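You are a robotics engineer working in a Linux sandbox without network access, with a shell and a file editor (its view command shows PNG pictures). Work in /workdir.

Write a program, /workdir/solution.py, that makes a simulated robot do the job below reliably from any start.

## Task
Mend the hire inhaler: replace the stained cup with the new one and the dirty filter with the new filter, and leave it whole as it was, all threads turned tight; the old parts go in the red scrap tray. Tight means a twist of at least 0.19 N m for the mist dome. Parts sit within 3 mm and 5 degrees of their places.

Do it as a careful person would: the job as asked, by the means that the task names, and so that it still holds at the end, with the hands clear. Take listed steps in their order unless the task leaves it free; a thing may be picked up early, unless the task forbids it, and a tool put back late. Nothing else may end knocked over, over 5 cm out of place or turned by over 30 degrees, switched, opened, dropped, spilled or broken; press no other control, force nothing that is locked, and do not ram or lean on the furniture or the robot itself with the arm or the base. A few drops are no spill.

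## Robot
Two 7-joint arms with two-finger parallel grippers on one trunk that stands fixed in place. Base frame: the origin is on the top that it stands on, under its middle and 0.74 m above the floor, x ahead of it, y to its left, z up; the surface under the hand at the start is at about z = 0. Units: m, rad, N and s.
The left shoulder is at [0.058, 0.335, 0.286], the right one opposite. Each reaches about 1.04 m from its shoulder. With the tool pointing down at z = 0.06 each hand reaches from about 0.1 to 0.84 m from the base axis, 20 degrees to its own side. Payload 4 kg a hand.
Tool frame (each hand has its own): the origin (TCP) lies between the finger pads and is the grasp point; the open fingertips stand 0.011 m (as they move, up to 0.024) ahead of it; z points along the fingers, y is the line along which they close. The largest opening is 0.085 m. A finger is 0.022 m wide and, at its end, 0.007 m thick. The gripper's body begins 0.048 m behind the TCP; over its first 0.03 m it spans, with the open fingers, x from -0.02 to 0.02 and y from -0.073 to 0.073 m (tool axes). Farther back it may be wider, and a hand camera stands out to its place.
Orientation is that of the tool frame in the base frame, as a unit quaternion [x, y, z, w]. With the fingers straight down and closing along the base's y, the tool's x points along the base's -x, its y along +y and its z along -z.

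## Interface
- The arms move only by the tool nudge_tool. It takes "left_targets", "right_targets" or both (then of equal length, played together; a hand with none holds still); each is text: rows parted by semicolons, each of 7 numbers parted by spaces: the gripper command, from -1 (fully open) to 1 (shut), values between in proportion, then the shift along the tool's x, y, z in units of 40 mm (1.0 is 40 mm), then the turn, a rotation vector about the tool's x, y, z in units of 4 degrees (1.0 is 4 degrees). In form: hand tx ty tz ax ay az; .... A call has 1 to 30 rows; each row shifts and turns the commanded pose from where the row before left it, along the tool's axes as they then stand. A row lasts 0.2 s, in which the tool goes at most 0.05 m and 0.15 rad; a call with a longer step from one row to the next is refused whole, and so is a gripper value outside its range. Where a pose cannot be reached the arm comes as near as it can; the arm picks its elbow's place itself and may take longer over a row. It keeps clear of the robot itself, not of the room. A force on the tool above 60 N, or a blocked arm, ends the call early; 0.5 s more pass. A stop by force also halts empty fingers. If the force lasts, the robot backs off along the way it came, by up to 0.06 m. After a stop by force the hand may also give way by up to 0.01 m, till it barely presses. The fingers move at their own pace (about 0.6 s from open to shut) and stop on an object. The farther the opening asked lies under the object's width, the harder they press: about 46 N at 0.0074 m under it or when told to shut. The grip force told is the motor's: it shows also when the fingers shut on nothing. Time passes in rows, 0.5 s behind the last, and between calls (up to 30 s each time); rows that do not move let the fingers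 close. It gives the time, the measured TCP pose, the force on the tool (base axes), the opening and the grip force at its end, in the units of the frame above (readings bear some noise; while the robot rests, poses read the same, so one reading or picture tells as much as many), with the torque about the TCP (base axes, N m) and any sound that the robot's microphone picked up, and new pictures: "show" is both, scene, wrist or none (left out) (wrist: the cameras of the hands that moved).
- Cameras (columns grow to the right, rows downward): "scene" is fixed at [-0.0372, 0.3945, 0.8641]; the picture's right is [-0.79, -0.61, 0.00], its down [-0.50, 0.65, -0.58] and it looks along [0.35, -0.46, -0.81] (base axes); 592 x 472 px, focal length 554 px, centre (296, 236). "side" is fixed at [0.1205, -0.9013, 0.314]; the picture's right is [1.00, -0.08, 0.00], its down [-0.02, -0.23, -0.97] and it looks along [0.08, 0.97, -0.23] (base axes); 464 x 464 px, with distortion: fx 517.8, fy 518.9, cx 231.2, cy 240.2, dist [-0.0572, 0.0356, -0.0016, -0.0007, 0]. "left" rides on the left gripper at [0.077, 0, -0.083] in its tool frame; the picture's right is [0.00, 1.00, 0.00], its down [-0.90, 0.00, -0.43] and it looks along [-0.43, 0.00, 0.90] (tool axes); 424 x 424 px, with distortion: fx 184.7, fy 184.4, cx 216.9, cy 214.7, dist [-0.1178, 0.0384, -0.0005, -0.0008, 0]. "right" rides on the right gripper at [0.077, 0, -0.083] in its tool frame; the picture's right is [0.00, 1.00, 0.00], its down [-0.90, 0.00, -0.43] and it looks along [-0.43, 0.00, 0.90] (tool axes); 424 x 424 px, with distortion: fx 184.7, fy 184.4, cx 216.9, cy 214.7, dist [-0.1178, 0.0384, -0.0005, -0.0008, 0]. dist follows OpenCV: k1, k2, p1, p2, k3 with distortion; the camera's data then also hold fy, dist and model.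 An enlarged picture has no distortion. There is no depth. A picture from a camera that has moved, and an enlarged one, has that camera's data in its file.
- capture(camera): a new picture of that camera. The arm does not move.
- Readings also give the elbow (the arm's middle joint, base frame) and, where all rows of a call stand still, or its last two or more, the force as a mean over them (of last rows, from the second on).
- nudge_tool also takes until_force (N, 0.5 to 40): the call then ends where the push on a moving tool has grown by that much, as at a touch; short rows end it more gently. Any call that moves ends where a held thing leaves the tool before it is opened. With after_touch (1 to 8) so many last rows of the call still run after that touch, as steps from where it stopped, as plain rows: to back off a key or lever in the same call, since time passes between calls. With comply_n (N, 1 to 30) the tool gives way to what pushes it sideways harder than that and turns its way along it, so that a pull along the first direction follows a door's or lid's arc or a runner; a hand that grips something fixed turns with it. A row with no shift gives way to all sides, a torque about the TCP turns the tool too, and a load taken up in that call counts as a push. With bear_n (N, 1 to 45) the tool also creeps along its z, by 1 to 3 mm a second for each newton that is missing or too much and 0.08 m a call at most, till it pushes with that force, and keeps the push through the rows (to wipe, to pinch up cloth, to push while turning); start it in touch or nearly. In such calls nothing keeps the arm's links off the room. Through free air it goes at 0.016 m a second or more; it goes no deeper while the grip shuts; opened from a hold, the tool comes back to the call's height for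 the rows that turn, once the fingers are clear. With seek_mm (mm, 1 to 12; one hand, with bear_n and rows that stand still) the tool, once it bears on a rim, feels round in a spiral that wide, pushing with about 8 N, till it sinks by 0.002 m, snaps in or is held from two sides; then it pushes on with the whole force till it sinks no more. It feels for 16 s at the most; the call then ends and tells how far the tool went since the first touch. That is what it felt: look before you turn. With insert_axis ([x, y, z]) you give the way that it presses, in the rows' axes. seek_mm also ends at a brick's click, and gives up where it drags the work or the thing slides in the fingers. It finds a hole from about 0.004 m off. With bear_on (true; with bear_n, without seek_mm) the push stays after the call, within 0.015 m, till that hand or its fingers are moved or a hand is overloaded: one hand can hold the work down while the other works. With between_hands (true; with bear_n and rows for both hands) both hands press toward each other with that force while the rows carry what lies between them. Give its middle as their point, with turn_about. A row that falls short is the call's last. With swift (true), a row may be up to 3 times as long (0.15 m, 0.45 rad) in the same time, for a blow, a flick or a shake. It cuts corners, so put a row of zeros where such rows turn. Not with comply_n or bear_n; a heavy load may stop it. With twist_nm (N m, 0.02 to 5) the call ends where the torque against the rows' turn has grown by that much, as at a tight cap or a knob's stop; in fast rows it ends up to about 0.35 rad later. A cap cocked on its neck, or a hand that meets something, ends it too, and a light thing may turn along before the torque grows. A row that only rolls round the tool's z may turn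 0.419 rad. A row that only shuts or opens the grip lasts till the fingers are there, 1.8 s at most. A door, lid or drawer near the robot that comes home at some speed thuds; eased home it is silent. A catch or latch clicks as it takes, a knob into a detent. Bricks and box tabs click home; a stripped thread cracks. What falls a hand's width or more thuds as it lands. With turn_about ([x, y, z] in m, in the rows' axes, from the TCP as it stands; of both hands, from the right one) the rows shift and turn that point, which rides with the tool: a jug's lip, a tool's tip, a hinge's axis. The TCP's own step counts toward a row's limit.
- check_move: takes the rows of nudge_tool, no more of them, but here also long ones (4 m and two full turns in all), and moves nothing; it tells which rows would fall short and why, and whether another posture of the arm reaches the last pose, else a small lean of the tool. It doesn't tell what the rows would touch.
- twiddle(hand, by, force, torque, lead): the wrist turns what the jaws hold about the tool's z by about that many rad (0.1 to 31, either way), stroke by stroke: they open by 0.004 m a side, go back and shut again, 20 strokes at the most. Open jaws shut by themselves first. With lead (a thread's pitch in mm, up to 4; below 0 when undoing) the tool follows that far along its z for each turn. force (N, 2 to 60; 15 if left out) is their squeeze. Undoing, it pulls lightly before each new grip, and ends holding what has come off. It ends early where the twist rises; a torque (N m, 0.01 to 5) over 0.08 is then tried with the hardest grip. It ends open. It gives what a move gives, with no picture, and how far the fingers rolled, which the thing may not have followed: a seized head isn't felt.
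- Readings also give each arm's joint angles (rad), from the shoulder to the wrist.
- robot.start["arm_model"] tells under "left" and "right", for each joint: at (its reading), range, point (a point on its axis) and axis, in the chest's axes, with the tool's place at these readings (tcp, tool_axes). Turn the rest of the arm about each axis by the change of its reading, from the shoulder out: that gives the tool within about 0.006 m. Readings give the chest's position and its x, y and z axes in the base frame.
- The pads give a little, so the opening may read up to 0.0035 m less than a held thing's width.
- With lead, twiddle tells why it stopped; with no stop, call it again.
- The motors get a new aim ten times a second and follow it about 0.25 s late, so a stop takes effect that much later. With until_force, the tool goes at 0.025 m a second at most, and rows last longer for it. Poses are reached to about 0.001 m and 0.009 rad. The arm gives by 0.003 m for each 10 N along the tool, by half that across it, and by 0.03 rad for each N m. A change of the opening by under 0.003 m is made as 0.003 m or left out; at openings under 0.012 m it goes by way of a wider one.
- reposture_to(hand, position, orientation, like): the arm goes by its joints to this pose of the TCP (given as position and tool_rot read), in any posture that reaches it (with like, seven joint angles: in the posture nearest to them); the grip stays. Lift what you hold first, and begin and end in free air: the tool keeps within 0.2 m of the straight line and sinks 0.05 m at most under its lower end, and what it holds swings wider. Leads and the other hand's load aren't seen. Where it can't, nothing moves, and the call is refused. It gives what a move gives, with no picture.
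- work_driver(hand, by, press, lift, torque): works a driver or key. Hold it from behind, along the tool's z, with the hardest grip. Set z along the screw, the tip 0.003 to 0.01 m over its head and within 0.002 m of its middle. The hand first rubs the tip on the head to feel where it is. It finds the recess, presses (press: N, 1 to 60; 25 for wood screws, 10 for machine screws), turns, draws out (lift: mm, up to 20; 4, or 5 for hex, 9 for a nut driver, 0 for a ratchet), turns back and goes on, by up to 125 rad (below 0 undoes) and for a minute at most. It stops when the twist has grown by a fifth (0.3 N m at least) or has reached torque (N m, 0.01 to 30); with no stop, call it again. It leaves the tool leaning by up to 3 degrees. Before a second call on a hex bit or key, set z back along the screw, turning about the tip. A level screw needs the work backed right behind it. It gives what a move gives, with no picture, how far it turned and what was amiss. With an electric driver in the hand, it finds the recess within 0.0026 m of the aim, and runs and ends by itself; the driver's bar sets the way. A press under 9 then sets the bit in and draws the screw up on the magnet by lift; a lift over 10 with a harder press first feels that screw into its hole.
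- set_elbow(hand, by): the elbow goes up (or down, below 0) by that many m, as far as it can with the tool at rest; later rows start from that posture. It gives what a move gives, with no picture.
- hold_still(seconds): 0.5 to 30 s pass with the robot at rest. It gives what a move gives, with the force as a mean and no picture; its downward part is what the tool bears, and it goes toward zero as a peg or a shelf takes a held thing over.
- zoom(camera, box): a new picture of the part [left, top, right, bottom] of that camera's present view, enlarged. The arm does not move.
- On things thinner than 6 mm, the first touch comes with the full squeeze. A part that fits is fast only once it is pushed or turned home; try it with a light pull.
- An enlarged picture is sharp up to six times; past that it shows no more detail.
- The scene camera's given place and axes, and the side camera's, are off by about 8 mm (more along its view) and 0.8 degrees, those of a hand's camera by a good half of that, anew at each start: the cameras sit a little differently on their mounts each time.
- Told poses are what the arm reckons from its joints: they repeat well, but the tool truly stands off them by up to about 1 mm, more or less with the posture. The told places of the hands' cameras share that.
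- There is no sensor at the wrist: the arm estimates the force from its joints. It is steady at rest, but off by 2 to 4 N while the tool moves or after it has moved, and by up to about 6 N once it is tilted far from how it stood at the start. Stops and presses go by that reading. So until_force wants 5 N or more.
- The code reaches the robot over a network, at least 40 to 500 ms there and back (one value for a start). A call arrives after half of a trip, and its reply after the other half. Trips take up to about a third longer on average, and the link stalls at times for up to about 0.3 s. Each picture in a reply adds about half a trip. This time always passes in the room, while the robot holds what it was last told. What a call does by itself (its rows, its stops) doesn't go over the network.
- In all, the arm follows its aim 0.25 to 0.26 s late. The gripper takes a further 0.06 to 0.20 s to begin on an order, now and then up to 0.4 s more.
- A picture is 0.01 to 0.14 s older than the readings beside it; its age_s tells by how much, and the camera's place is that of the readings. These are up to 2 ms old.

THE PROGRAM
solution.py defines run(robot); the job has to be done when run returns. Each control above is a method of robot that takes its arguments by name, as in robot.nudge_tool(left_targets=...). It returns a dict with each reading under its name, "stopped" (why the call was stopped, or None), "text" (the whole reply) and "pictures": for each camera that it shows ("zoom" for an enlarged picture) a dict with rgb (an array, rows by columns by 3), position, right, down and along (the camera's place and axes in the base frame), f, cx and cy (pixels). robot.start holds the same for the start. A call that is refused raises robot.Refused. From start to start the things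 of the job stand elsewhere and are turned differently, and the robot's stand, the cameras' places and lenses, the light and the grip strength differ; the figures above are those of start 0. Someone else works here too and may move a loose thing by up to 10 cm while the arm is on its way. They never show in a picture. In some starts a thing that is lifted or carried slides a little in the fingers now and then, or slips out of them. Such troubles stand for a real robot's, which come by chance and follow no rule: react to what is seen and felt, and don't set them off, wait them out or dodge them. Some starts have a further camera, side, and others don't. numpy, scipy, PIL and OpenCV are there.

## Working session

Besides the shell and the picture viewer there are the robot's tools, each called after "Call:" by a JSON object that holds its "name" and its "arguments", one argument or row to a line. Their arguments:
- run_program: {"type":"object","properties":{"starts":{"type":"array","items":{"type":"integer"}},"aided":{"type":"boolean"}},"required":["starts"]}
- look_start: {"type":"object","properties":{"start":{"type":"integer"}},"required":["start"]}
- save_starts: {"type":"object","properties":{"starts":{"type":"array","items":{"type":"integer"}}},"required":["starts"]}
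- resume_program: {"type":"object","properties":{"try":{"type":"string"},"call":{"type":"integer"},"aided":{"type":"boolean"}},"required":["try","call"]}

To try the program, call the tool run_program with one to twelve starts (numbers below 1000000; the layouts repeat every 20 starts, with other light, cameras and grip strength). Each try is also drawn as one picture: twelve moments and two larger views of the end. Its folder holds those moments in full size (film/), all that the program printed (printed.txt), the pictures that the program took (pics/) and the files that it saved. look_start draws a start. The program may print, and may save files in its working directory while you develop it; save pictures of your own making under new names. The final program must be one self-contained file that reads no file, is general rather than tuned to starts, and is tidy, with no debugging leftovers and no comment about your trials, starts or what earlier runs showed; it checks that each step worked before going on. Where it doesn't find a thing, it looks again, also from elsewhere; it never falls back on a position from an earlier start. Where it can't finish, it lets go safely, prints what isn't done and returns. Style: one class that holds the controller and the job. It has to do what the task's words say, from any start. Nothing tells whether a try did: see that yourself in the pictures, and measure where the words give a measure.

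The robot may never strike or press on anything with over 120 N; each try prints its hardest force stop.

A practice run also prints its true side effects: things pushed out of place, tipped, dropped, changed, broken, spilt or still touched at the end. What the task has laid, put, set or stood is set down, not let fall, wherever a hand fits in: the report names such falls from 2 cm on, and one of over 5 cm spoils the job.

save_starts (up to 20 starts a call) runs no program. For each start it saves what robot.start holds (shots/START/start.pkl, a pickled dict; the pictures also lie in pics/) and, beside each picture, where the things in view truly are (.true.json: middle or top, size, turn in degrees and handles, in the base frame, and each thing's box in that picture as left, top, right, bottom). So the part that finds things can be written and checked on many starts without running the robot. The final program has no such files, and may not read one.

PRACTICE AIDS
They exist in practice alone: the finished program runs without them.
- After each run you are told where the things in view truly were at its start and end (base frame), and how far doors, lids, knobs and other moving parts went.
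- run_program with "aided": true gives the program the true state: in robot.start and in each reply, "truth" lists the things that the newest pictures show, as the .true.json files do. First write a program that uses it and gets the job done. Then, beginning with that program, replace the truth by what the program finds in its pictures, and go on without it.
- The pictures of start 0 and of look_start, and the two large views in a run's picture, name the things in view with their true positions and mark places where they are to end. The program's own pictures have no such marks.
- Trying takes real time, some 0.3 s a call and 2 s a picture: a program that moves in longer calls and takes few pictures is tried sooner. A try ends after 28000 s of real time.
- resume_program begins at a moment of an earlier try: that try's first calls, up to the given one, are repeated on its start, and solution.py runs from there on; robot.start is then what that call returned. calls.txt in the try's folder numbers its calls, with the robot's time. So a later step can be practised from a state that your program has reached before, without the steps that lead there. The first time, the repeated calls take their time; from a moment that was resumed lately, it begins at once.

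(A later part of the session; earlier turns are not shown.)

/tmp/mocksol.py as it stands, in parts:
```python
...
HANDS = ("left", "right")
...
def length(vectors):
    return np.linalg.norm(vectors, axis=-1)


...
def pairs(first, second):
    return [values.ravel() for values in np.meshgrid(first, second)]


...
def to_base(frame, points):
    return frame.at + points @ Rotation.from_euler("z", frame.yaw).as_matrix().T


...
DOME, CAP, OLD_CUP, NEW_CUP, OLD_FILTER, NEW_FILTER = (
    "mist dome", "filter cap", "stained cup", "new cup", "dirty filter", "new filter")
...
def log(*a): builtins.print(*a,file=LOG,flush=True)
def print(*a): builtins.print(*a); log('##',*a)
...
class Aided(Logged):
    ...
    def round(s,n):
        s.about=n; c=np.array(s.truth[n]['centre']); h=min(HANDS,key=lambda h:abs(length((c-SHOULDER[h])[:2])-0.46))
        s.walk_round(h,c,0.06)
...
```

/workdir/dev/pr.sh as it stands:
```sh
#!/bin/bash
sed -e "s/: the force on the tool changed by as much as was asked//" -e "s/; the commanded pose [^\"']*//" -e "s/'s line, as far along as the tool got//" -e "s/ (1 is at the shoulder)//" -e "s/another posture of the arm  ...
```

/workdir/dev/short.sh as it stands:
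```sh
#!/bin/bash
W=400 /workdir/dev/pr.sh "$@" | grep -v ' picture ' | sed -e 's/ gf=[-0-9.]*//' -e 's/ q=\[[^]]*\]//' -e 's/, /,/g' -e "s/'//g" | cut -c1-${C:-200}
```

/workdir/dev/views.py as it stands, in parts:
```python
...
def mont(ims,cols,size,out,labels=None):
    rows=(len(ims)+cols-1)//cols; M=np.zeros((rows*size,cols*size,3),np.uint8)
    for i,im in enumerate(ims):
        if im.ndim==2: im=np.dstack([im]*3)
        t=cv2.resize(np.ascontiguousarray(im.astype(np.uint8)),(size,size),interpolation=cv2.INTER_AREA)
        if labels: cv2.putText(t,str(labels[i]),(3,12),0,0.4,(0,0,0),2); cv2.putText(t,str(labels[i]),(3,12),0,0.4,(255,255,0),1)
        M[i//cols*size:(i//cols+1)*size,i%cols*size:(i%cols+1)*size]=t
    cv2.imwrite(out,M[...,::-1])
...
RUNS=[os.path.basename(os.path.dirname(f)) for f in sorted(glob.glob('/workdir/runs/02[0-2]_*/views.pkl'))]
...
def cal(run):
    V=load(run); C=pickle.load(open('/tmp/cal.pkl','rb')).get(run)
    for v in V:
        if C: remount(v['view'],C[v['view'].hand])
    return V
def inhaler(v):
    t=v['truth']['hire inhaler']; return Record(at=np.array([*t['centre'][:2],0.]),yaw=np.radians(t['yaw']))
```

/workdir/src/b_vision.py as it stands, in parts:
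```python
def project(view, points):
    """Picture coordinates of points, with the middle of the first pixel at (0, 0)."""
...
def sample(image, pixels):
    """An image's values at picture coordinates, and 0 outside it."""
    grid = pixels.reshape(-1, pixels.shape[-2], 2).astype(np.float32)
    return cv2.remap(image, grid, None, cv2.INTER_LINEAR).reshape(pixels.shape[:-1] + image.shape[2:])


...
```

View /tmp/a.png

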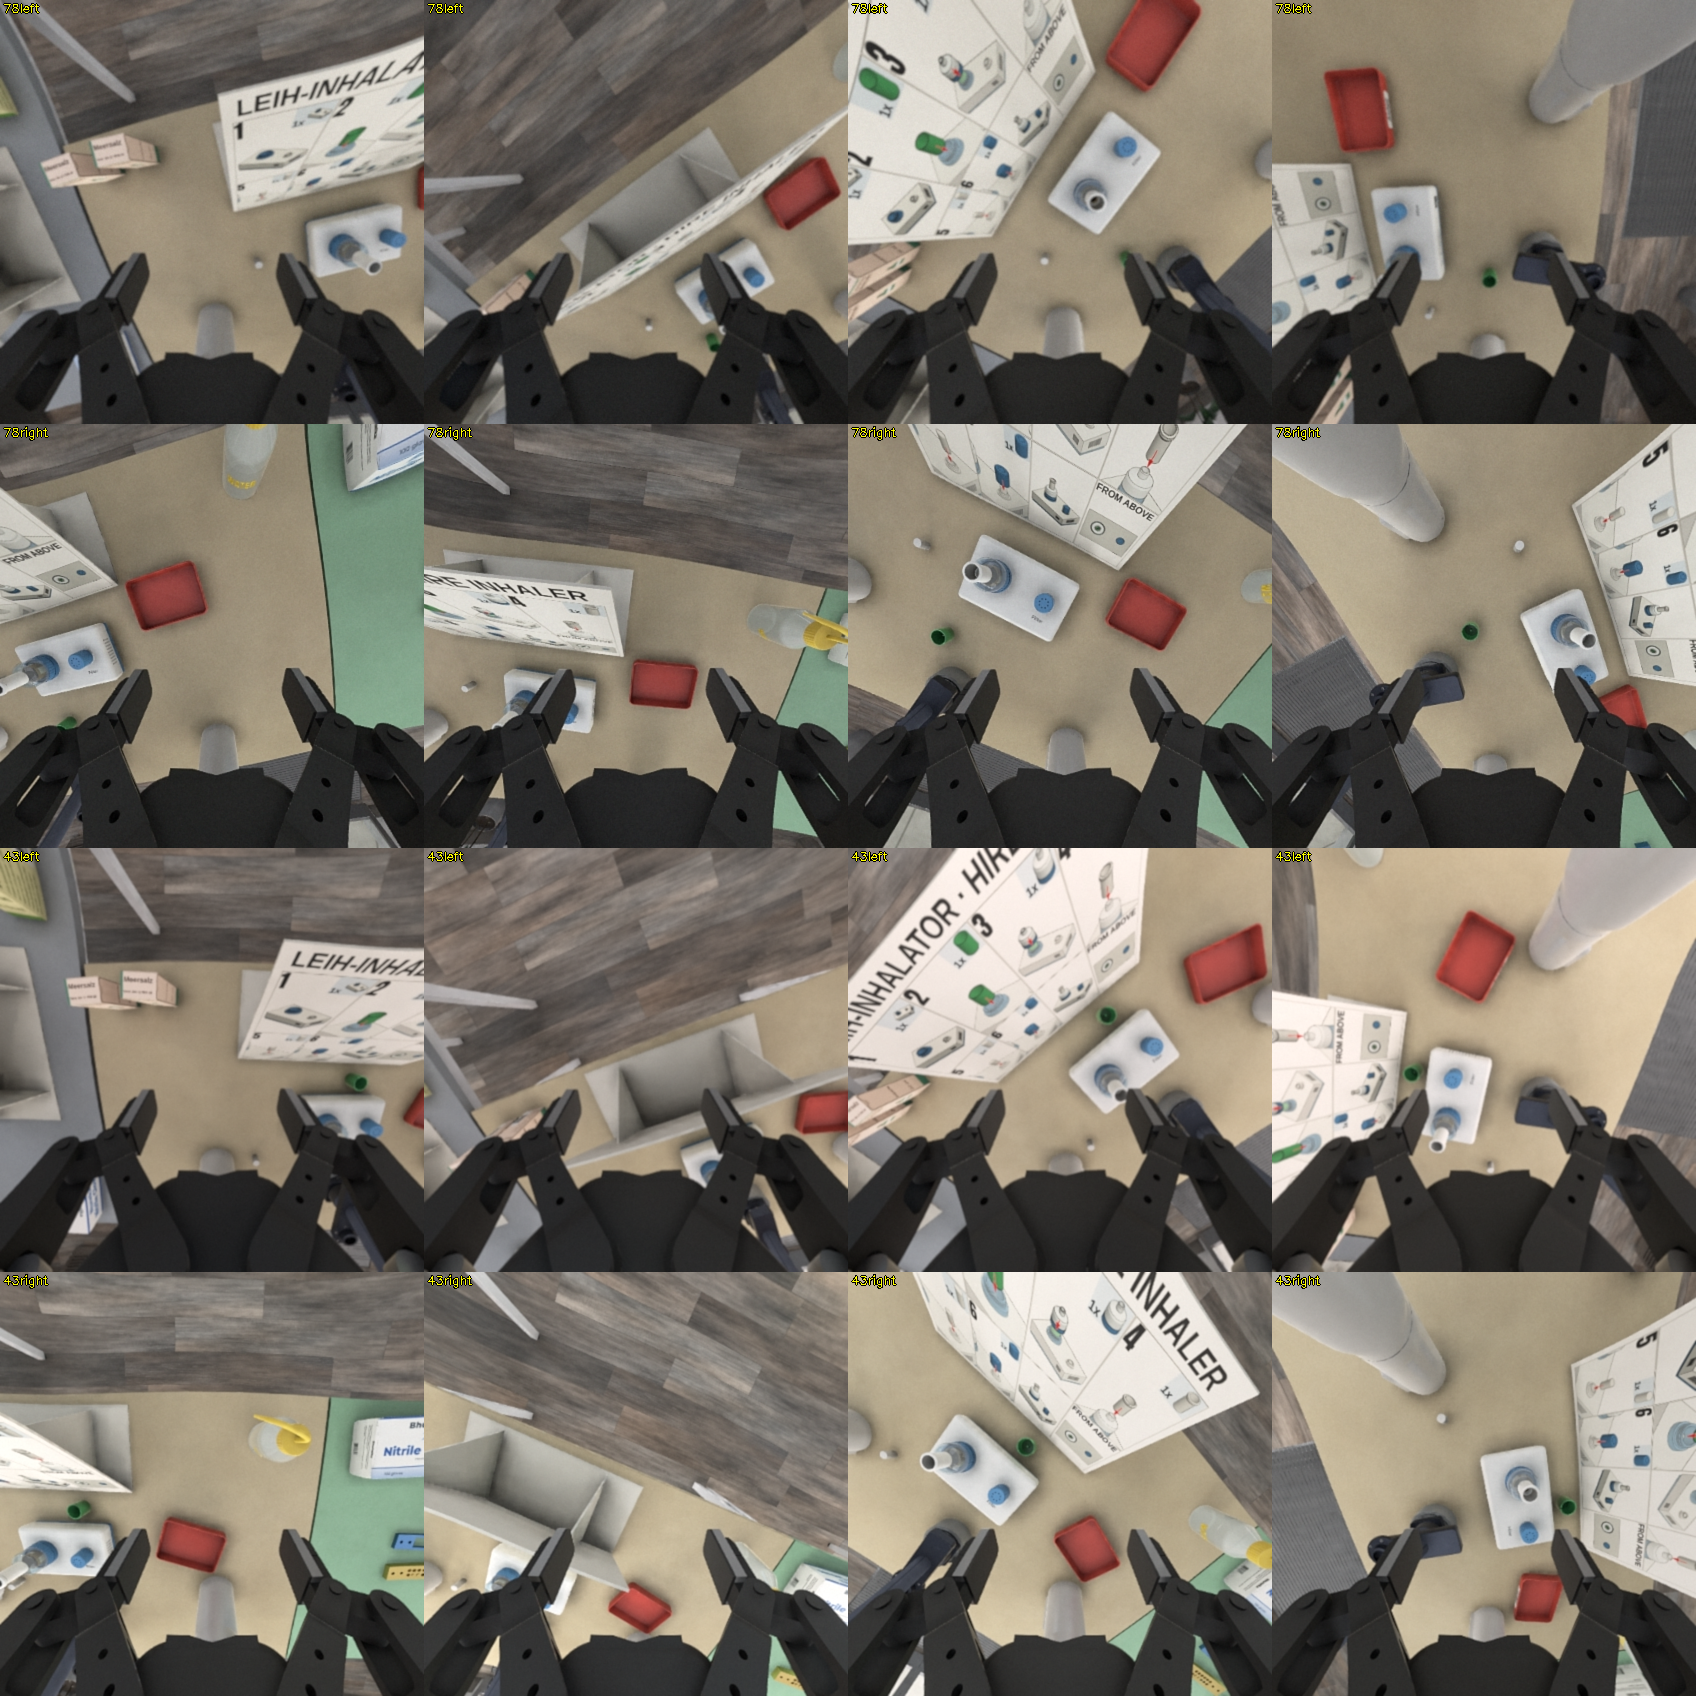

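```bash
cd /workdir/dev && cat > t.py <<'EOF'
from views import *
V=cal('022_start78')
idx=[20,21,23,24,26,27,28,31,32,33,36,37,38,39,44,46,48,59,60,65,67,68,69]
ims=[V[i]['view'].rgb for i in idx]; L=[f"{i} {V[i]['who'][-22:]}" for i in idx]
V=cal('022_start64')
idx=[i for i,v in enumerate(V) if v['about'] in (OLD_FILTER,NEW_FILTER) and i>30]
ims+=[V[i]['view'].rgb for i in idx]; L+=[f"{i} {V[i]['who'][-22:]}" for i in idx]
mont(ims[:36],6,280,'/tmp/a.png',L)
EOF
OMP_NUM_THREADS=1 python3 t.py
```

```text
(no output)
```

View /tmp/a.png

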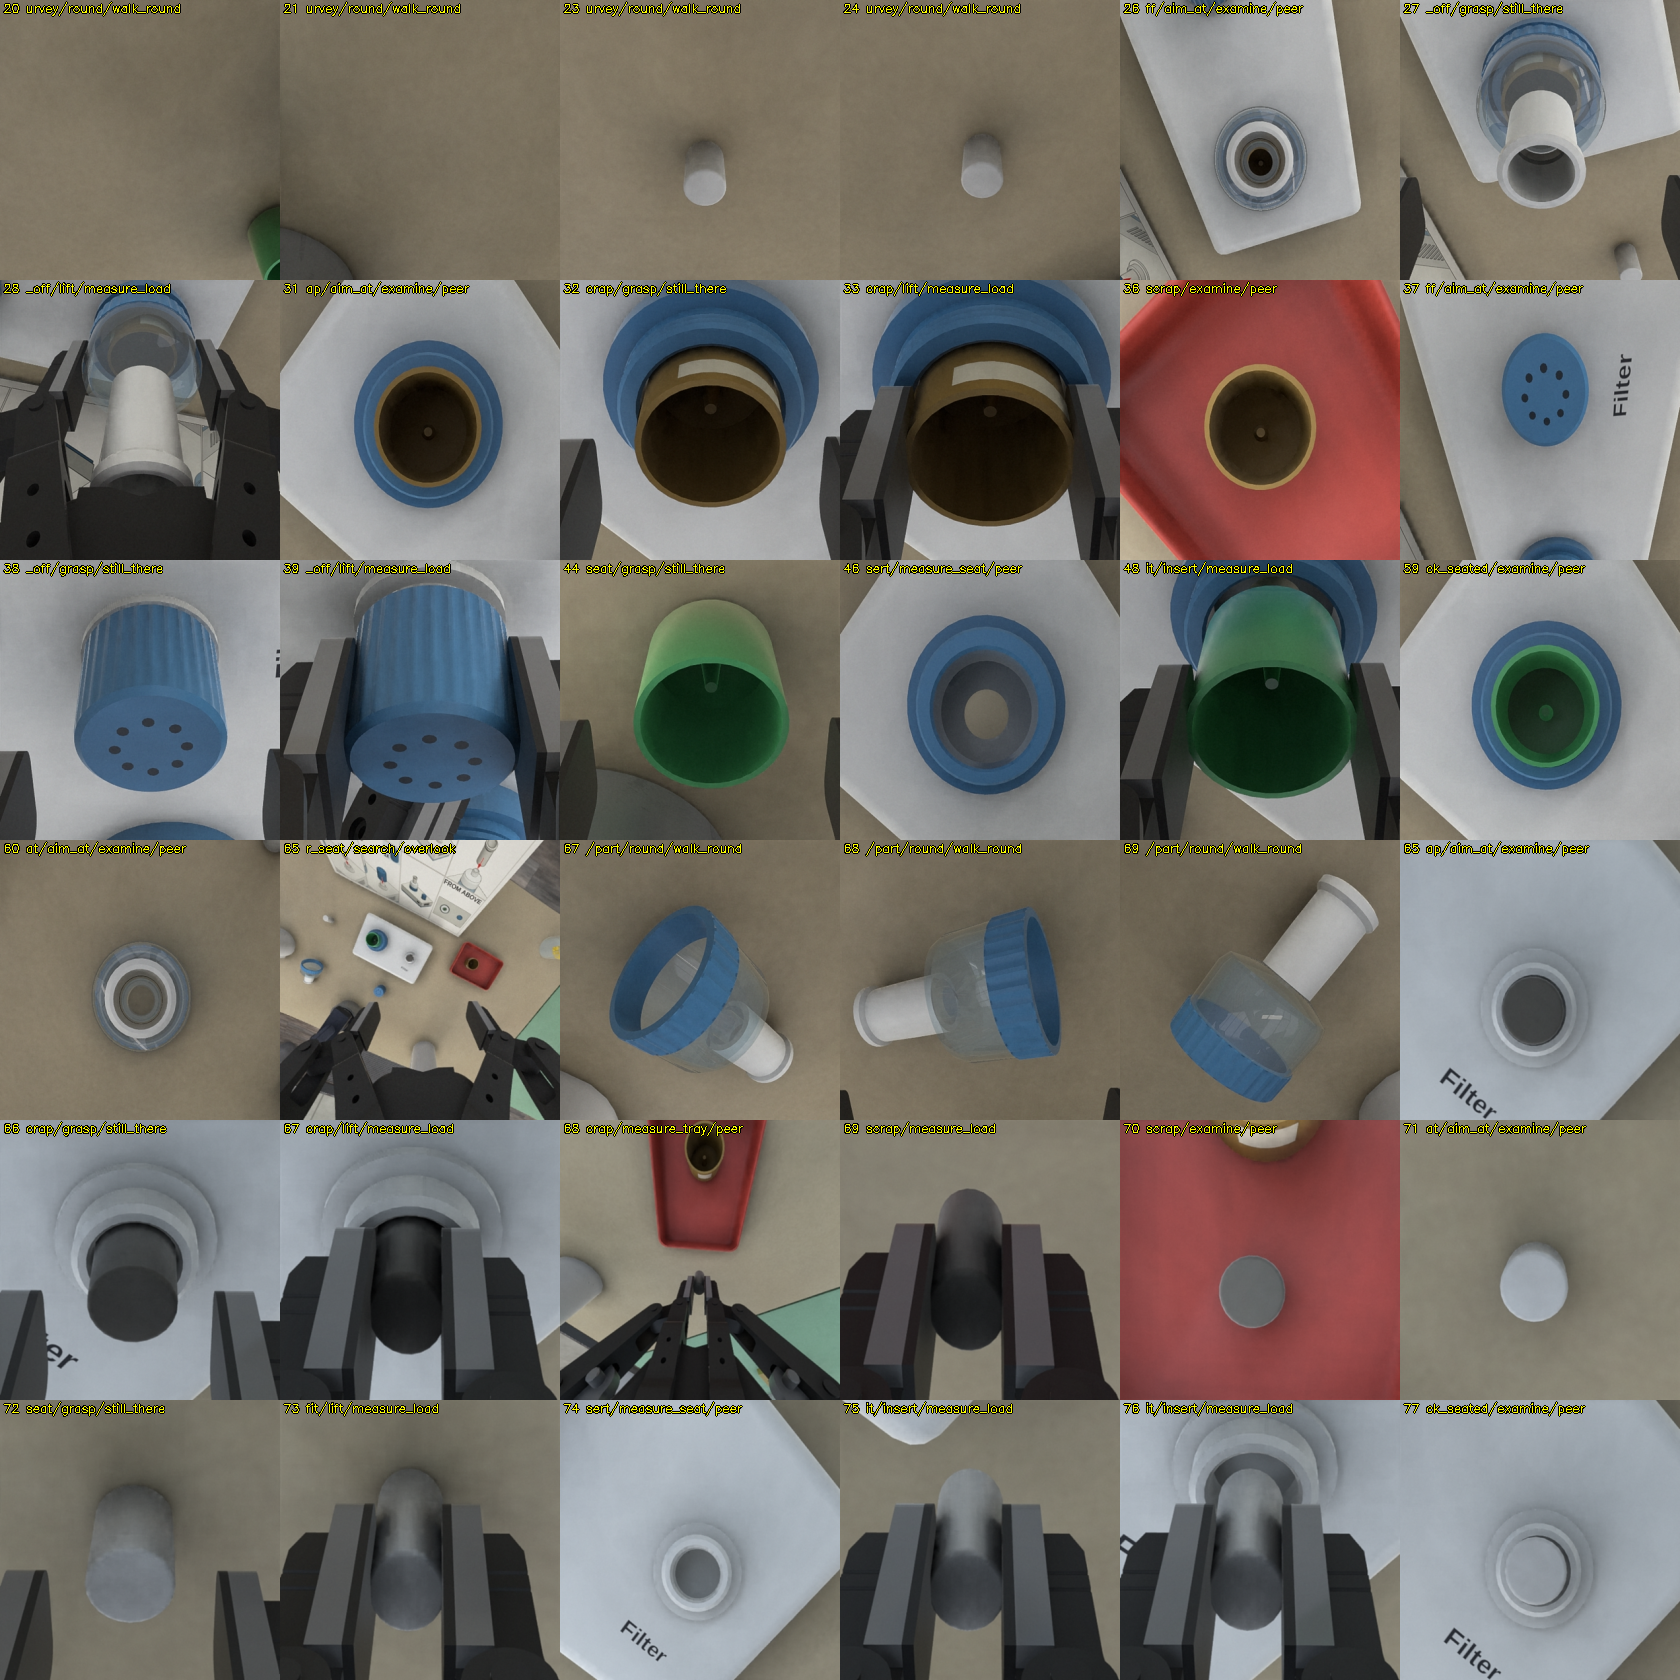

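```bash
cd /workdir/dev && cat > t.py <<'EOF'
from views import *
from collections import defaultdict
def tint(rgb):
    l=np.log(cv2.GaussianBlur(rgb.astype(np.float32),(0,0),1.0)+4); return np.dstack([l[...,0]-l[...,1],l[...,2]-l[...,1],l.mean(-1)])
S=defaultdict(list)
xs,ys=pairs(np.arange(0.05,0.45,0.01),np.arange(-0.45,0.45,0.01)); G=np.column_stack([xs,ys,0*xs])
for r in RUNS:
    V=cal(r); T={}
    for h in HANDS:
        vs=[v for v in V[:20] if 'overlook' in v['who'] and v['view'].hand==h]
        s=np.vstack([sample(tint(v['view'].rgb)[:245],project(v['view'],G)) for v in vs]); s=s[s[:,2]>3]
        m=np.median(s,0)
        for k in range(3): m=np.median(s[length(s[:,:2]-m[:2])<0.06],0)
        T[h]=m; S['table abs'].append(m); S['share'].append([np.mean(length(s[:,:2]-m[:2])<0.04)]*3)
    for v in V:
        w=v['view']; t=tint(w.rgb)-T[w.hand]; t=t.astype(np.float32); far='overlook' in v['who']
        t[...,2]-=np.median(t[:245,:,2])
        def add(k,p):
            px=project(w,np.atleast_2d(p))
            if 5<px[0,0]<419 and 5<px[0,1]<(245 if far else 419): S[k].append(sample(t,px)[0])
        if far and w.position[0]<0.5 and 'survey' in v['who']:
            I=inhaler(v); add('body',to_base(I,np.array([0.015,0.04,0.05])))
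            for n in (CAP,NEW_CUP,NEW_FILTER,'scrap tray','wash bottle','sea salt spray box'):
                if n in v['fresh']: add(n,np.array(v['truth'][n]['centre']))
            if 'leaflet' in v['fresh']: add('leaflet',np.array(v['truth']['leaflet']['centre']))
            add('near body',to_base(I,np.array([0.0,-0.075,0.0]))) if w.position[0]<0.2 else 0
        if v['who'].endswith(('examine/peer','walk_round','still_there')) and v['about'] in v['truth']:
            n=v['about']; add('near '+n,np.array(v['truth'][n]['centre']))
        if v['who'].endswith('is_bare/peer'):
            for k in np.random.randint(20,300,(10,2)): S['near table'].append(t[k[0],k[1]])
for k,s in S.items(): print(k,len(s),*np.percentile(s,[3,25,50,75,97],axis=0).T)
EOF
OMP_NUM_THREADS=1 python3 t.py
```

```text
table abs 36 [0.01 0.05 0.07 0.09 0.12] [-0.2  -0.17 -0.15 -0.12 -0.08] [4.39 4.86 4.95 5.02 5.1 ]
share 36 [0.51 0.6  0.69 0.74 0.75] [0.51 0.6  0.69 0.74 0.75] [0.51 0.6  0.69 0.74 0.75]
body 91 [-0.1  -0.09 -0.09 -0.08 -0.07] [0.15 0.16 0.17 0.17 0.18] [0.21 0.28 0.32 0.34 0.41]
filter cap 90 [-0.54 -0.5  -0.48 -0.46 -0.43] [0.41 0.42 0.43 0.44 0.45] [-0.34 -0.22 -0.19 -0.16 -0.11]
new filter 51 [-0.08 -0.08 -0.07 -0.06 -0.04] [0.09 0.13 0.15 0.16 0.16] [-0.25  0.02  0.12  0.23  0.29]
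sea salt spray box 16 [0.02 0.03 0.06 0.07 0.07] [0.03 0.04 0.05 0.06 0.06] [-0.17 -0.04  0.06  0.15  0.35]
leaflet 41 [-0.1  -0.06 -0.06 -0.05 -0.01] [0.02 0.11 0.12 0.12 0.14] [0.15 0.27 0.33 0.42 0.53]
scrap tray 43 [0.65 0.69 0.72 0.74 0.8 ] [0.06 0.09 0.1  0.1  0.14] [-0.52 -0.47 -0.44 -0.4  -0.36]
wash bottle 16 [-0.1  -0.09 -0.09 -0.08 -0.05] [0.04 0.1  0.11 0.13 0.15] [0.14 0.17 0.19 0.24 0.37]
new cup 63 [-0.93 -0.75 -0.62 -0.56 -0.48] [-0.39 -0.29 -0.25 -0.18 -0.12] [-1.71 -1.43 -1.22 -0.86 -0.5 ]
near body 22 [-0.01 -0.01 -0.01 -0.    0.  ] [-0.01  0.    0.    0.01  0.03] [-0.32 -0.27 -0.22 -0.19 -0.16]
near mist dome 100 [-0.75 -0.08 -0.06 -0.01  0.17] [-0.3  -0.22  0.03  0.13  0.15] [-1.99 -1.1  -0.31  0.12  0.26]
near table 350 [-0.08 -0.01  0.    0.01  0.06] [-0.12 -0.01 -0.    0.01  0.21] [-1.08 -0.06 -0.01  0.02  0.07]
near stained cup 56 [0.1  0.11 0.12 0.16 0.21] [-0.44 -0.26 -0.23 -0.2  -0.14] [-1.88 -1.39 -1.12 -0.63 -0.35]
near filter cap 86 [-0.54 -0.52 -0.5  -0.45 -0.41] [0.32 0.43 0.44 0.44 0.45] [-0.56 -0.5  -0.47 -0.15 -0.05]
near new cup 85 [-0.93 -0.67 -0.59 -0.46 -0.34] [-0.43 -0.25 -0.19 -0.1   0.  ] [-1.41 -1.13 -0.79 -0.58 -0.32]
near dirty filter 45 [-0.07 -0.06 -0.06 -0.05 -0.  ] [-0.01  0.11  0.12  0.12  0.13] [-1.1  -0.91 -0.87  0.08  0.12]
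near new filter 81 [-0.09 -0.08 -0.08 -0.06 -0.05] [0.09 0.13 0.16 0.16 0.17] [-0.15 -0.05  0.12  0.28  0.38]
```

```bash
cd /workdir && for r in runs/02[0-2]_*; do echo -n "$r $(grep -c 'take_dome_off/gives_way' $r/log.txt) $(grep -c 'put_dome_on/screw/roll' $r/log.txt) | "; done; echo; r=$(for r in runs/02[0-2]_*; do echo "$(grep -c 'take_dome_off/gives_way' $r/log.txt) $r"; done | sort -n | tail -1 | cut -d' ' -f2); echo $r; cat $r/printed.txt; C=190 dev/short.sh $r/log.txt | grep -E 'dome_off/(screw/roll|gives_way)|dome_on/(screw/roll|insert/lower|roll| t=)' | grep -v 'o=0.07'
```

```text
runs/020_start21 3 0 | runs/020_start23 2 0 | runs/021_start29 2 6 | runs/021_start41 4 6 | runs/021_start43 3 7 | runs/021_start50 2 8 | runs/022_start60 3 17 | runs/022_start62 3 16 | runs/022_start63 2 21 | runs/022_start64 7 6 | runs/022_start65 2 17 | runs/022_start66 3 6 | runs/022_start68 3 6 | runs/022_start71 2 6 | runs/022_start72 4 6 | runs/022_start73 2 7 | runs/022_start75 3 6 | runs/022_start78 2 0 | 
runs/022_start64
Trouble: the mist dome doesn't come off its thread.
Trouble: the mist dome slipped out of the fingers.
The mist dome took a twist of 0.77 N m.
The inhaler is mended.
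REAL 615 CPU 14
110 take_dome_off/screw/roll t=165 r p=[0.3048 0.0988 0.0999] y=-63.1 l=0.1 F=[-3.0,-3.5,12.6] T=0.09 o=0.0562 {bear_n: 12} 
112 take_dome_off/screw/roll t=171 r p=[0.3034 0.0991 0.1022] y=-147.7 l=-0.1 F=[-2.0,1.5,2.1] T=-0.04 o=0.0562  
113 take_dome_off/gives_way t=172 r p=[0.3034 0.0991 0.1022] y=-147.7 l=-0.1 F=[-1.7,2.0,0.3] T=-0.03 o=0.0562  
120 take_dome_off/screw/roll t=187 r p=[0.3035 0.0991 0.1015] y=-147.5 l=0.0 F=[-1.6,2.7,2.0] T=0.02 o=0.0554  
121 take_dome_off/gives_way t=188 r p=[0.3035 0.0991 0.1015] y=-147.5 l=-0.1 F=[-1.4,2.8,2.0] T=0.03 o=0.0554  
128 take_dome_off/screw/roll t=200 r p=[0.3046 0.0993 0.1021] y=-5.4 l=-0.1 F=[1.5,1.1,-2.0] T=0.11 o=0.0569  
129 take_dome_off/gives_way t=201 r p=[0.3046 0.0993 0.1021] y=-5.5 l=-0.1 F=[2.1,1.8,-7.4] T=0.11 o=0.0569  
131 take_dome_off/screw/roll t=205 r p=[0.3038 0.0996 0.1032] y=166.3 l=0.2 F=[0.9,1.1,1.2] T=-0.05 o=0.0569  
132 take_dome_off/gives_way t=206 r p=[0.3038 0.0996 0.1032] y=166.3 l=0.2 F=[1.7,2.0,-3.9] T=0.04 o=0.0569  
150 take_dome_off/screw/roll t=233 r p=[0.3046 0.0992 0.1073] y=-63.1 l=0.0 F=[-2.1,-2.1,11.3] T=0.07 o=0.0554 {bear_n: 12} 
152 take_dome_off/screw/roll t=239 r p=[0.3038 0.0997 0.108 ] y=-147.8 l=0.0 F=[-1.1,2.7,3.8] T=0.04 o=0.0554  
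153 take_dome_off/gives_way t=239 r p=[0.3038 0.0997 0.108 ] y=-147.8 l=0.0 F=[-1.0,3.0,3.6] T=0.04 o=0.0554  
160 take_dome_off/screw/roll t=255 r p=[0.3034 0.099  0.1086] y=-147.6 l=-0.1 F=[1.2,1.3,-0.7] T=0.14 o=0.0565  
161 take_dome_off/gives_way t=256 r p=[0.3035 0.0991 0.1095] y=-147.8 l=-0.1 F=[1.3,1.2,-1.4] T=0.14 o=0.0565  
164 take_dome_off/screw/roll t=262 r p=[0.3033 0.0993 0.1091] y=-91.1 l=-0.4 F=[-1.6,1.9,0.3] T=0.02 o=0.0698  
168 take_dome_off/screw/roll t=267 r p=[0.3044 0.0994 0.1097] y=-5.4 l=0.1 F=[1.4,1.8,0.0] T=0.06 o=0.0565  
169 take_dome_off/gives_way t=268 r p=[0.3042 0.0998 0.112 ] y=-5.5 l=0.1 F=[1.6,1.4,-1.3] T=0.05 o=0.0565  
336 put_dome_on/insert/lower t=454 r p=[0.3043 0.0994 0.1061] y=60.0 l=-0.1 F=[-0.1,2.3,-0.6] T=0.02 o=0.0551 {uf: 9} ["stopped in row 9 (right hand)"]
337 put_dome_on/insert/lower/gives_way t=455 r p=[0.3043 0.0995 0.1061] y=59.9 l=-0.1 F=[-0.3,-0.5,7.0] T=0.03 o=0.0551  
338 put_dome_on/insert/lower/ease t=456 r p=[0.3043 0.0995 0.1061] y=59.9 l=-0.1 F=[2.1,1.0,-1.0] T=0.01 o=0.0551  
340 put_dome_on/screw/roll t=462 r p=[0.3042 0.0997 0.1048] y=-91.5 l=0.0 F=[-0.1,-2.5,9.8] T=0.23 o=0.0551 {bear_n: 10,twist_nm: 0.7} 
347 put_dome_on/screw/roll t=480 r p=[0.3041 0.0987 0.1023] y=-91.2 l=-0.2 F=[-0.8,-1.3,10.4] T=0.26 o=0.0554 {bear_n: 10,twist_nm: 0.7} 
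354 put_dome_on/screw/roll t=492 r p=[0.3037 0.0996 0.1011] y=-175.2 l=0.1 F=[0.2,-2.3,10.0] T=0.15 o=0.0565 {bear_n: 10,twist_nm: 0.7} 
355 put_dome_on/screw/roll t=499 r p=[0.3034 0.1011 0.0999] y=118.7 l=0.1 F=[-0.7,2.0,-2.1] T=0.1 o=0.0551 {bear_n: 12,twist_nm: 0.6} [stopped in row 30 (right hand): the torque grew by the 
356 put_dome_on/roll t=500 r p=[0.3034 0.1011 0.0998] y=118.6 l=0.1 F=[-2.1,-3.0,15.6] T=0.38 o=0.0551 {bear_n: 12} 
357 put_dome_on/roll t=501 r p=[0.3034 0.1012 0.0999] y=118.3 l=0.2 F=[-1.3,-2.1,11.7] T=0.91 o=0.0551 {bear_n: 12} 
```

```bash
cd /workdir && cat > dev/t.py <<'EOF'
import re,glob,numpy as np
for f in sorted(glob.glob('/workdir/runs/02[0-2]_*/log.txt')):
    tot={'take_dome_off':0,'put_dome_on':0}; last=None; zs={'take_dome_off':[],'put_dome_on':[]}
    for l in open(f):
        m=re.match(r'\d+ (\S+) t=.* p=\[(.*?)\].* o=(\S+).* q=\[(.*?)\]',l)
        if not m: continue
        q=float(m[4].split(',')[-1]); k=m[1].split('/')[0]
        if m[1].endswith('screw/roll') and float(m[3])<0.06: tot[k]+=abs(q-last); zs[k].append(round(float(m[2].split()[2])*1e3,1))
        last=q
    print(f[-15:-8],{k[:4]:round(np.degrees(v)) for k,v in tot.items()},zs['take_dome_off'][:1]+zs['take_dome_off'][-1:],zs['put_dome_on'][:1]+zs['put_dome_on'][-1:])
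EOF
python3 dev/t.py; C=170 dev/short.sh runs/022_start64/log.txt | sed -n '/^106 /,/^133 /p'; grep -A1 -E '^1(3[3-9]|4[0-9]) ' runs/022_start64/log.txt | grep truth
```

```text
start21 {'take': 573, 'put_': 0} [100.1, 106.1] []
start23 {'take': 498, 'put_': 0} [100.6, 104.2] []
start29 {'take': 510, 'put_': 435} [101.8, 105.3] [103.4, 99.4]
start41 {'take': 728, 'put_': 464} [99.4, 107.1] [104.4, 100.4]
start43 {'take': 579, 'put_': 481} [99.6, 104.4] [103.3, 98.5]
start50 {'take': 487, 'put_': 464} [100.3, 105.2] [103.8, 99.5]
start60 {'take': 573, 'put_': 917} [101.4, 103.9] [103.2, 102.2]
start62 {'take': 573, 'put_': 940} [102.1, 106.5] [103.0, 100.0]
start63 {'take': 498, 'put_': 1071} [100.5, 105.6] [103.2, 102.1]
start64 {'take': 1272, 'put_': 476} [99.9, 109.7] [104.8, 99.9]
start65 {'take': 504, 'put_': 957} [100.7, 105.2] [103.6, 101.6]
start66 {'take': 556, 'put_': 441} [100.4, 105.4] [105.0, 101.5]
start68 {'take': 590, 'put_': 476} [100.8, 106.9] [104.8, 99.3]
start71 {'take': 516, 'put_': 476} [100.5, 105.0] [104.0, 99.1]
start72 {'take': 693, 'put_': 453} [100.0, 105.1] [103.7, 100.3]
start73 {'take': 498, 'put_': 476} [100.6, 105.0] [104.3, 97.9]
start75 {'take': 556, 'put_': 447} [101.5, 107.3] [104.5, 100.1]
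start78 {'take': 493, 'put_': 0} [100.7, 104.8] []
106 take_dome_off/grasp/lower t=158 r p=[0.3046 0.0991 0.1009] y=-91.5 l=0.1 F=[1.0,1.5,-3.1] T=-0.02 o=0.0706 {uf: 7} 
107 take_dome_off/grasp/lower/ease t=158 r p=[0.3048 0.0992 0.1001] y=-91.5 l=0.1 F=[1.4,1.3,-3.4] T=0.01 o=0.0706  
108 take_dome_off/grasp/set_jaws t=161 r p=[0.3043 0.0987 0.0997] y=-91.5 l=-0.1 F=[1.4,3.0,-2.8] T=0.01 o=0.0562  
109 take_dome_off t=162 r p=[0.3044 0.0987 0.0996] y=-91.6 l=-0.0 F=[-2.4,-3.8,13.3] T=-0.06 o=0.0562 {bear_n: 12} 
110 take_dome_off/screw/roll t=165 r p=[0.3048 0.0988 0.0999] y=-63.1 l=0.1 F=[-3.0,-3.5,12.6] T=0.09 o=0.0562 {bear_n: 12} 
111 take_dome_off/relax/rise t=166 r p=[0.3048 0.0988 0.1   ] y=-63.1 l=0.1 F=[-2.2,-1.5,6.2] T=0.1 o=0.0562  
112 take_dome_off/screw/roll t=171 r p=[0.3034 0.0991 0.1022] y=-147.7 l=-0.1 F=[-2.0,1.5,2.1] T=-0.04 o=0.0562  
113 take_dome_off/gives_way t=172 r p=[0.3034 0.0991 0.1022] y=-147.7 l=-0.1 F=[-1.7,2.0,0.3] T=-0.03 o=0.0562  
114 take_dome_off/ease t=172 r p=[0.3034 0.0991 0.1022] y=-147.7 l=-0.0 F=[-2.1,1.5,2.1] T=-0.03 o=0.0562  
115 take_dome_off/screw/set_jaws t=175 r p=[0.3033 0.0988 0.1012] y=-147.8 l=-0.0 F=[0.7,3.8,-3.3] T=0.01 o=0.0709  
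116 take_dome_off/screw/roll t=179 r p=[0.3044 0.0995 0.0987] y=-91.5 l=0.0 F=[-1.5,3.5,1.7] T=-0.02 o=0.0709  
117 take_dome_off/screw t=180 r p=[0.3044 0.0994 0.0987] y=-91.1 l=-0.1 F=[-1.4,4.6,0.1] T=-0.01 o=0.0709  
118 take_dome_off/screw t=181 r p=[0.3044 0.0993 0.0987] y=-91.1 l=-0.1 F=[-1.2,4.8,0.4] T=0.01 o=0.0709  
119 take_dome_off/screw/set_jaws t=182 r p=[0.3041 0.0991 0.0989] y=-91.1 l=-0.2 F=[-1.1,3.4,1.1] T=0.01 o=0.0562  
120 take_dome_off/screw/roll t=187 r p=[0.3035 0.0991 0.1015] y=-147.5 l=0.0 F=[-1.6,2.7,2.0] T=0.02 o=0.0554  
121 take_dome_off/gives_way t=188 r p=[0.3035 0.0991 0.1015] y=-147.5 l=-0.1 F=[-1.4,2.8,2.0] T=0.03 o=0.0554  
122 take_dome_off/ease t=189 r p=[0.3036 0.0991 0.1015] y=-147.5 l=-0.1 F=[-1.7,2.6,3.5] T=0.01 o=0.0554  
123 take_dome_off/screw/set_jaws t=190 r p=[0.3035 0.099  0.1014] y=-147.3 l=-0.1 F=[-0.1,2.0,-1.1] T=0.03 o=0.0706  
124 take_dome_off/screw/roll t=195 r p=[0.3044 0.0992 0.0998] y=-92.1 l=0.0 F=[0.7,1.9,-1.9] T=0.12 o=0.0706  
125 take_dome_off/screw t=196 r p=[0.3045 0.0991 0.0996] y=-91.8 l=0.0 F=[0.3,1.7,-1.8] T=0.11 o=0.0706  
126 take_dome_off/screw t=197 r p=[0.3042 0.0991 0.101 ] y=-91.8 l=0.0 F=[0.6,1.6,-1.5] T=0.12 o=0.0706  
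127 take_dome_off/screw/set_jaws t=198 r p=[0.3041 0.0991 0.1011] y=-91.5 l=-0.0 F=[0.5,1.6,-0.8] T=0.15 o=0.0569  
128 take_dome_off/screw/roll t=200 r p=[0.3046 0.0993 0.1021] y=-5.4 l=-0.1 F=[1.5,1.1,-2.0] T=0.11 o=0.0569  
129 take_dome_off/gives_way t=201 r p=[0.3046 0.0993 0.1021] y=-5.5 l=-0.1 F=[2.1,1.8,-7.4] T=0.11 o=0.0569  
130 take_dome_off/ease t=202 r p=[0.3046 0.0993 0.1021] y=-5.5 l=-0.1 F=[1.0,0.2,-2.3] T=0.1 o=0.0569  
131 take_dome_off/screw/roll t=205 r p=[0.3038 0.0996 0.1032] y=166.3 l=0.2 F=[0.9,1.1,1.2] T=-0.05 o=0.0569  
132 take_dome_off/gives_way t=206 r p=[0.3038 0.0996 0.1032] y=166.3 l=0.2 F=[1.7,2.0,-3.9] T=0.04 o=0.0569  
133 take_dome_off/ease t=207 r p=[0.3038 0.0996 0.1032] y=166.3 l=0.2 F=[0.8,0.3,0.4] T=0.04 o=0.0569  
   truth {'name': 'mist dome', 'centre': [0.304, 0.099, 0.094], 'size': [0.057, 0.057, 0.056], 'yaw': 17.0, 'tilt': 0, 'foot_top_z': [0.066, 0.122]}
```

```bash
cd /workdir && for s in 60 63; do cat runs/022_start$s/printed.txt; C=250 dev/short.sh runs/022_start$s/log.txt | grep -E 'dome_on/(screw/roll|insert/lower |roll| t=)|truth.*mist dome' | grep -v 'o=0.0[67]' | sed 's/put_dome_on//; s/ l=[-0-9.]*//'; done
```

```text
SLID mist dome [-0.0011 -0.0003 -0.0029] 0
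The mist dome took a twist of -0.03 N m.
Trouble: the mist dome isn't tight.
The mist dome took a twist of 0.64 N m.
SLID new filter [-0.0001 -0.0006  0.002 ] 0
The inhaler is mended.
REAL 649 CPU 15
   truth {name: mist dome,centre: [0.312,0.062,0.09],yaw: -80.0,tilt: 0,foot_top_z: [0.062,0.118]}
   truth {name: mist dome,centre: [0.312,0.062,0.09],yaw: -80.0,tilt: 0,foot_top_z: [0.062,0.118]}
   truth {name: mist dome,centre: [0.312,0.062,0.09],yaw: -80.0,tilt: 0,foot_top_z: [0.062,0.118]}
   truth {name: mist dome,centre: [0.22,0.2,0.028],yaw: -60.0,tilt: 0,foot_top_z: [0.0,0.056]}
265 /insert/lower t=356 r p=[0.312  0.0611 0.1045] y=60.3 F=[-1.7,-0.6,-0.9] T=0.08 o=0.056 {uf: 9} ["stopped in row 8 (right hand)"]
269 /screw/roll t=364 r p=[0.3123 0.0625 0.1032] y=-94.8 F=[-1.1,-4.2,9.9] T=-0.05 o=0.056 {bear_n: 10,twist_nm: 0.7} 
276 /screw/roll t=383 r p=[0.3121 0.0615 0.1005] y=-94.5 F=[-3.3,-4.7,10.4] T=0.01 o=0.0569 {bear_n: 10,twist_nm: 0.7} 
283 /screw/roll t=395 r p=[0.3126 0.0615 0.1008] y=-175.1 F=[-0.6,-5.0,10.8] T=-0.08 o=0.0569 {bear_n: 10,twist_nm: 0.7} 
284 /screw/roll t=402 r p=[0.3125 0.0613 0.1003] y=116.5 F=[0.7,-5.7,11.8] T=0.02 o=0.0569 {bear_n: 12,twist_nm: 0.6} 
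285 /screw/roll t=408 r p=[0.3122 0.0617 0.0998] y=47.6 F=[-0.7,-2.0,10.0] T=-0.11 o=0.0569 {bear_n: 12,twist_nm: 0.6} 
286 /screw/roll t=415 r p=[0.3121 0.0619 0.0992] y=-21.1 F=[-1.7,-5.0,11.9] T=-0.06 o=0.0569 {bear_n: 12,twist_nm: 0.6} 
287 /screw/roll t=421 r p=[0.3122 0.062  0.0987] y=-89.5 F=[-2.3,-5.6,10.0] T=-0.01 o=0.0569 {bear_n: 12,twist_nm: 0.6} 
288 /screw/roll t=422 r p=[0.3123 0.062  0.0986] y=-94.1 F=[-1.6,-4.3,14.7] T=0.0 o=0.0569 {bear_n: 12,twist_nm: 0.6} 
295 /screw/roll t=440 r p=[0.3126 0.0618 0.1004] y=140.7 F=[-1.2,-7.9,11.7] T=-0.16 o=0.0563 {bear_n: 12,twist_nm: 0.6} 
296 /screw/roll t=446 r p=[0.3122 0.0617 0.1001] y=72.5 F=[1.3,-7.6,10.0] T=-0.05 o=0.0563 {bear_n: 12,twist_nm: 0.6} 
297 /screw/roll t=453 r p=[0.3121 0.0618 0.0996] y=3.8 F=[-0.9,-5.6,13.5] T=-0.08 o=0.0563 {bear_n: 12,twist_nm: 0.6} 
298 /screw/roll t=458 r p=[0.3122 0.062  0.0989] y=-50.9 F=[0.7,-3.3,9.3] T=-0.13 o=0.0563 {bear_n: 12,twist_nm: 0.6} 
299 /roll t=459 r p=[0.3122 0.062  0.0989] y=-52.1 F=[-1.1,-5.8,13.6] T=-0.11 o=0.0563 {bear_n: 12} 
300 /roll t=460 r p=[0.3122 0.062  0.0989] y=-53.1 F=[-0.3,-4.4,9.5] T=-0.07 o=0.0563 {bear_n: 12} 
301 /roll t=461 r p=[0.3122 0.062  0.0989] y=-54.3 F=[0.3,-4.4,12.2] T=-0.17 o=0.0563 {bear_n: 12} 
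302 /roll t=462 r p=[0.3122 0.062  0.0989] y=-55.4 F=[-1.8,-6.8,11.4] T=-0.14 o=0.0563 {bear_n: 12} 
303 /roll t=463 r p=[0.3122 0.062  0.0989] y=-56.5 F=[-1.0,-6.6,13.1] T=-0.14 o=0.0563 {bear_n: 12} 
   truth {name: mist dome,centre: [0.312,0.062,0.091],yaw: -169.0,tilt: 0,foot_top_z: [0.063,0.119]}
318 /screw/roll t=489 r p=[0.3127 0.062  0.1028] y=-7.8 F=[0.2,-3.0,10.7] T=0.13 o=0.0556 {bear_n: 12,twist_nm: 0.6} 
319 /screw/roll t=491 r p=[0.3119 0.0621 0.1022] y=-26.0 F=[0.1,-1.2,-2.0] T=-0.08 o=0.0556 {bear_n: 12,twist_nm: 0.6} [stopped in row 10 (right hand): the torque grew by the amount asked]
320 /roll t=492 r p=[0.3119 0.0622 0.1022] y=-26.3 F=[-1.4,-6.4,17.1] T=0.56 o=0.0556 {bear_n: 12} 
   truth {name: mist dome,centre: [0.312,0.062,0.09],yaw: 109.0,tilt: 0,foot_top_z: [0.062,0.118]}
The mist dome took a twist of -0.03 N m.
Trouble: the mist dome isn't tight.
The mist dome took a twist of 0.76 N m.
The inhaler is mended.
REAL 863 CPU 17
   truth {name: mist dome,centre: [0.207,0.076,0.09],yaw: -91.0,tilt: 0,foot_top_z: [0.062,0.118]}
   truth {name: mist dome,centre: [0.207,0.076,0.09],yaw: -91.0,tilt: 0,foot_top_z: [0.062,0.118]}
   truth {name: mist dome,centre: [0.207,0.076,0.09],yaw: -91.0,tilt: 0,foot_top_z: [0.062,0.118]}
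   truth {name: mist dome,centre: [0.24,0.22,0.028],yaw: -26.0,tilt: 0,foot_top_z: [0.0,0.056]}
269 /insert/lower t=483 r p=[0.2072 0.0756 0.1044] y=70.2 F=[-0.9,-1.0,0.1] T=-0.07 o=0.0564 {uf: 9} ["stopped in row 8 (right hand)"]
273 /screw/roll t=492 r p=[0.2067 0.0765 0.1032] y=-81.9 F=[-0.1,-2.2,10.3] T=0.02 o=0.0564 {bear_n: 10,twist_nm: 0.7} 
280 /screw/roll t=514 r p=[0.207  0.076  0.1001] y=-81.3 F=[-1.2,-1.1,7.7] T=-0.23 o=0.0557 {bear_n: 10,twist_nm: 0.7} 
287 /screw/roll t=528 r p=[0.2067 0.0762 0.1028] y=-165.5 F=[0.7,-4.4,11.1] T=-0.01 o=0.0569 {bear_n: 10,twist_nm: 0.7} 
288 /screw/roll t=535 r p=[0.2069 0.0762 0.1019] y=126.0 F=[1.1,-3.0,15.0] T=0.04 o=0.0569 {bear_n: 12,twist_nm: 0.6} 
289 /screw/roll t=542 r p=[0.207  0.0762 0.1013] y=57.5 F=[0.5,-2.6,9.3] T=-0.24 o=0.0569 {bear_n: 12,twist_nm: 0.6} 
290 /screw/roll t=551 r p=[0.2069 0.0762 0.1007] y=-10.7 F=[0.6,-3.2,10.6] T=0.26 o=0.0569 {bear_n: 12,twist_nm: 0.6} 
291 /screw/roll t=558 r p=[0.2069 0.0759 0.1003] y=-78.9 F=[-0.6,-3.0,12.1] T=-0.02 o=0.0569 {bear_n: 12,twist_nm: 0.6} 
292 /screw/roll t=559 r p=[0.2069 0.0759 0.1003] y=-81.2 F=[-1.5,-2.8,12.3] T=0.02 o=0.0569 {bear_n: 12,twist_nm: 0.6} 
299 /screw/roll t=583 r p=[0.2073 0.0758 0.1023] y=153.5 F=[-0.3,1.9,8.9] T=0.02 o=0.0569 {bear_n: 12,twist_nm: 0.6} 
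300 /screw/roll t=591 r p=[0.2069 0.0756 0.1018] y=85.7 F=[-0.1,-3.9,13.3] T=-0.06 o=0.0569 {bear_n: 12,twist_nm: 0.6} 
301 /screw/roll t=598 r p=[0.2065 0.0761 0.1011] y=17.6 F=[0.8,-2.9,10.2] T=-0.12 o=0.0569 {bear_n: 12,twist_nm: 0.6} 
302 /screw/roll t=604 r p=[0.2067 0.0763 0.1007] y=-41.3 F=[1.5,-2.2,7.9] T=0.06 o=0.0569 {bear_n: 12,twist_nm: 0.6} 
303 /roll t=605 r p=[0.2067 0.0763 0.1007] y=-42.8 F=[-2.5,-4.1,12.6] T=-0.11 o=0.0569 {bear_n: 12} 
304 /roll t=606 r p=[0.2068 0.0763 0.1007] y=-43.5 F=[-2.6,-3.6,13.1] T=-0.25 o=0.0569 {bear_n: 12} 
305 /roll t=608 r p=[0.2067 0.0764 0.1007] y=-45.0 F=[0.5,-3.2,12.1] T=-0.1 o=0.0569 {bear_n: 12} 
306 /roll t=609 r p=[0.2068 0.0763 0.1007] y=-45.6 F=[0.3,-2.5,14.1] T=0.19 o=0.0569 {bear_n: 12} 
307 /roll t=610 r p=[0.2068 0.0763 0.1007] y=-47.3 F=[0.1,-1.9,11.6] T=-0.1 o=0.0569 {bear_n: 12} 
   truth {name: mist dome,centre: [0.207,0.076,0.093],yaw: 157.0,tilt: 0,foot_top_z: [0.065,0.121]}
322 /screw/roll t=640 r p=[0.206  0.0761 0.1046] y=2.2 F=[-2.9,-2.0,11.8] T=-0.04 o=0.0569 {bear_n: 12,twist_nm: 0.6} 
323 /screw/roll t=647 r p=[0.2068 0.0766 0.1038] y=-65.7 F=[-1.7,-2.0,10.8] T=-0.2 o=0.0569 {bear_n: 12,twist_nm: 0.6} 
324 /screw/roll t=650 r p=[0.2069 0.0766 0.1037] y=-81.4 F=[-1.6,-3.0,12.9] T=0.02 o=0.0569 {bear_n: 12,twist_nm: 0.6} 
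331 /screw/roll t=673 r p=[0.206  0.0766 0.1027] y=153.8 F=[-3.4,-0.5,12.9] T=-0.04 o=0.0564 {bear_n: 12,twist_nm: 0.6} 
332 /screw/roll t=680 r p=[0.2069 0.0771 0.1021] y=87.2 F=[-1.2,-1.0,-1.4] T=-0.06 o=0.0564 {bear_n: 12,twist_nm: 0.6} [stopped in row 30 (right hand): the torque grew by the amount asked]
333 /roll t=682 r p=[0.2069 0.0771 0.102 ] y=87.1 F=[-0.4,-5.7,14.4] T=0.4 o=0.0564 {bear_n: 12} 
334 /roll t=683 r p=[0.2069 0.0772 0.102 ] y=86.8 F=[1.0,-5.1,12.5] T=0.82 o=0.0569 {bear_n: 12} 
   truth {name: mist dome,centre: [0.207,0.076,0.09],yaw: -129.0,tilt: 0,foot_top_z: [0.062,0.118]}
```

```bash
cd /workdir && for r in runs/00[3-9]_* runs/01[0-9]_*; do echo "$r $(wc -l < $r/printed.txt) $(grep -c pop $r/printed.txt)"; done | tr '\n' ';'; grep -il 'pull' runs/0[01]*/printed.txt; grep -n -i -B1 -A8 'pull' runs/004_start7/printed.txt | cut -c1-220 | head -50
```

```text
runs/003_start7 31 0;runs/004_start7 12 0;runs/005_start7 69 0;runs/006_start7 44 0;runs/007_start7 13 0;runs/008_start0 19 0;runs/009_start0 11 0;runs/010_start1 49 0;runs/010_start16 48 0;runs/010_start7 50 0;runs/011_start7 55 0;runs/012_start1 70 0;runs/012_start16 70 0;runs/012_start7 111 2;runs/013_start7 45 0;runs/014_start7 36 0;runs/015_start7 45 0;runs/016_start7 103 1;runs/017_start7 54 0;runs/018_start7 50 0;runs/019_start7 14 0;runs/005_start7/printed.txt
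```

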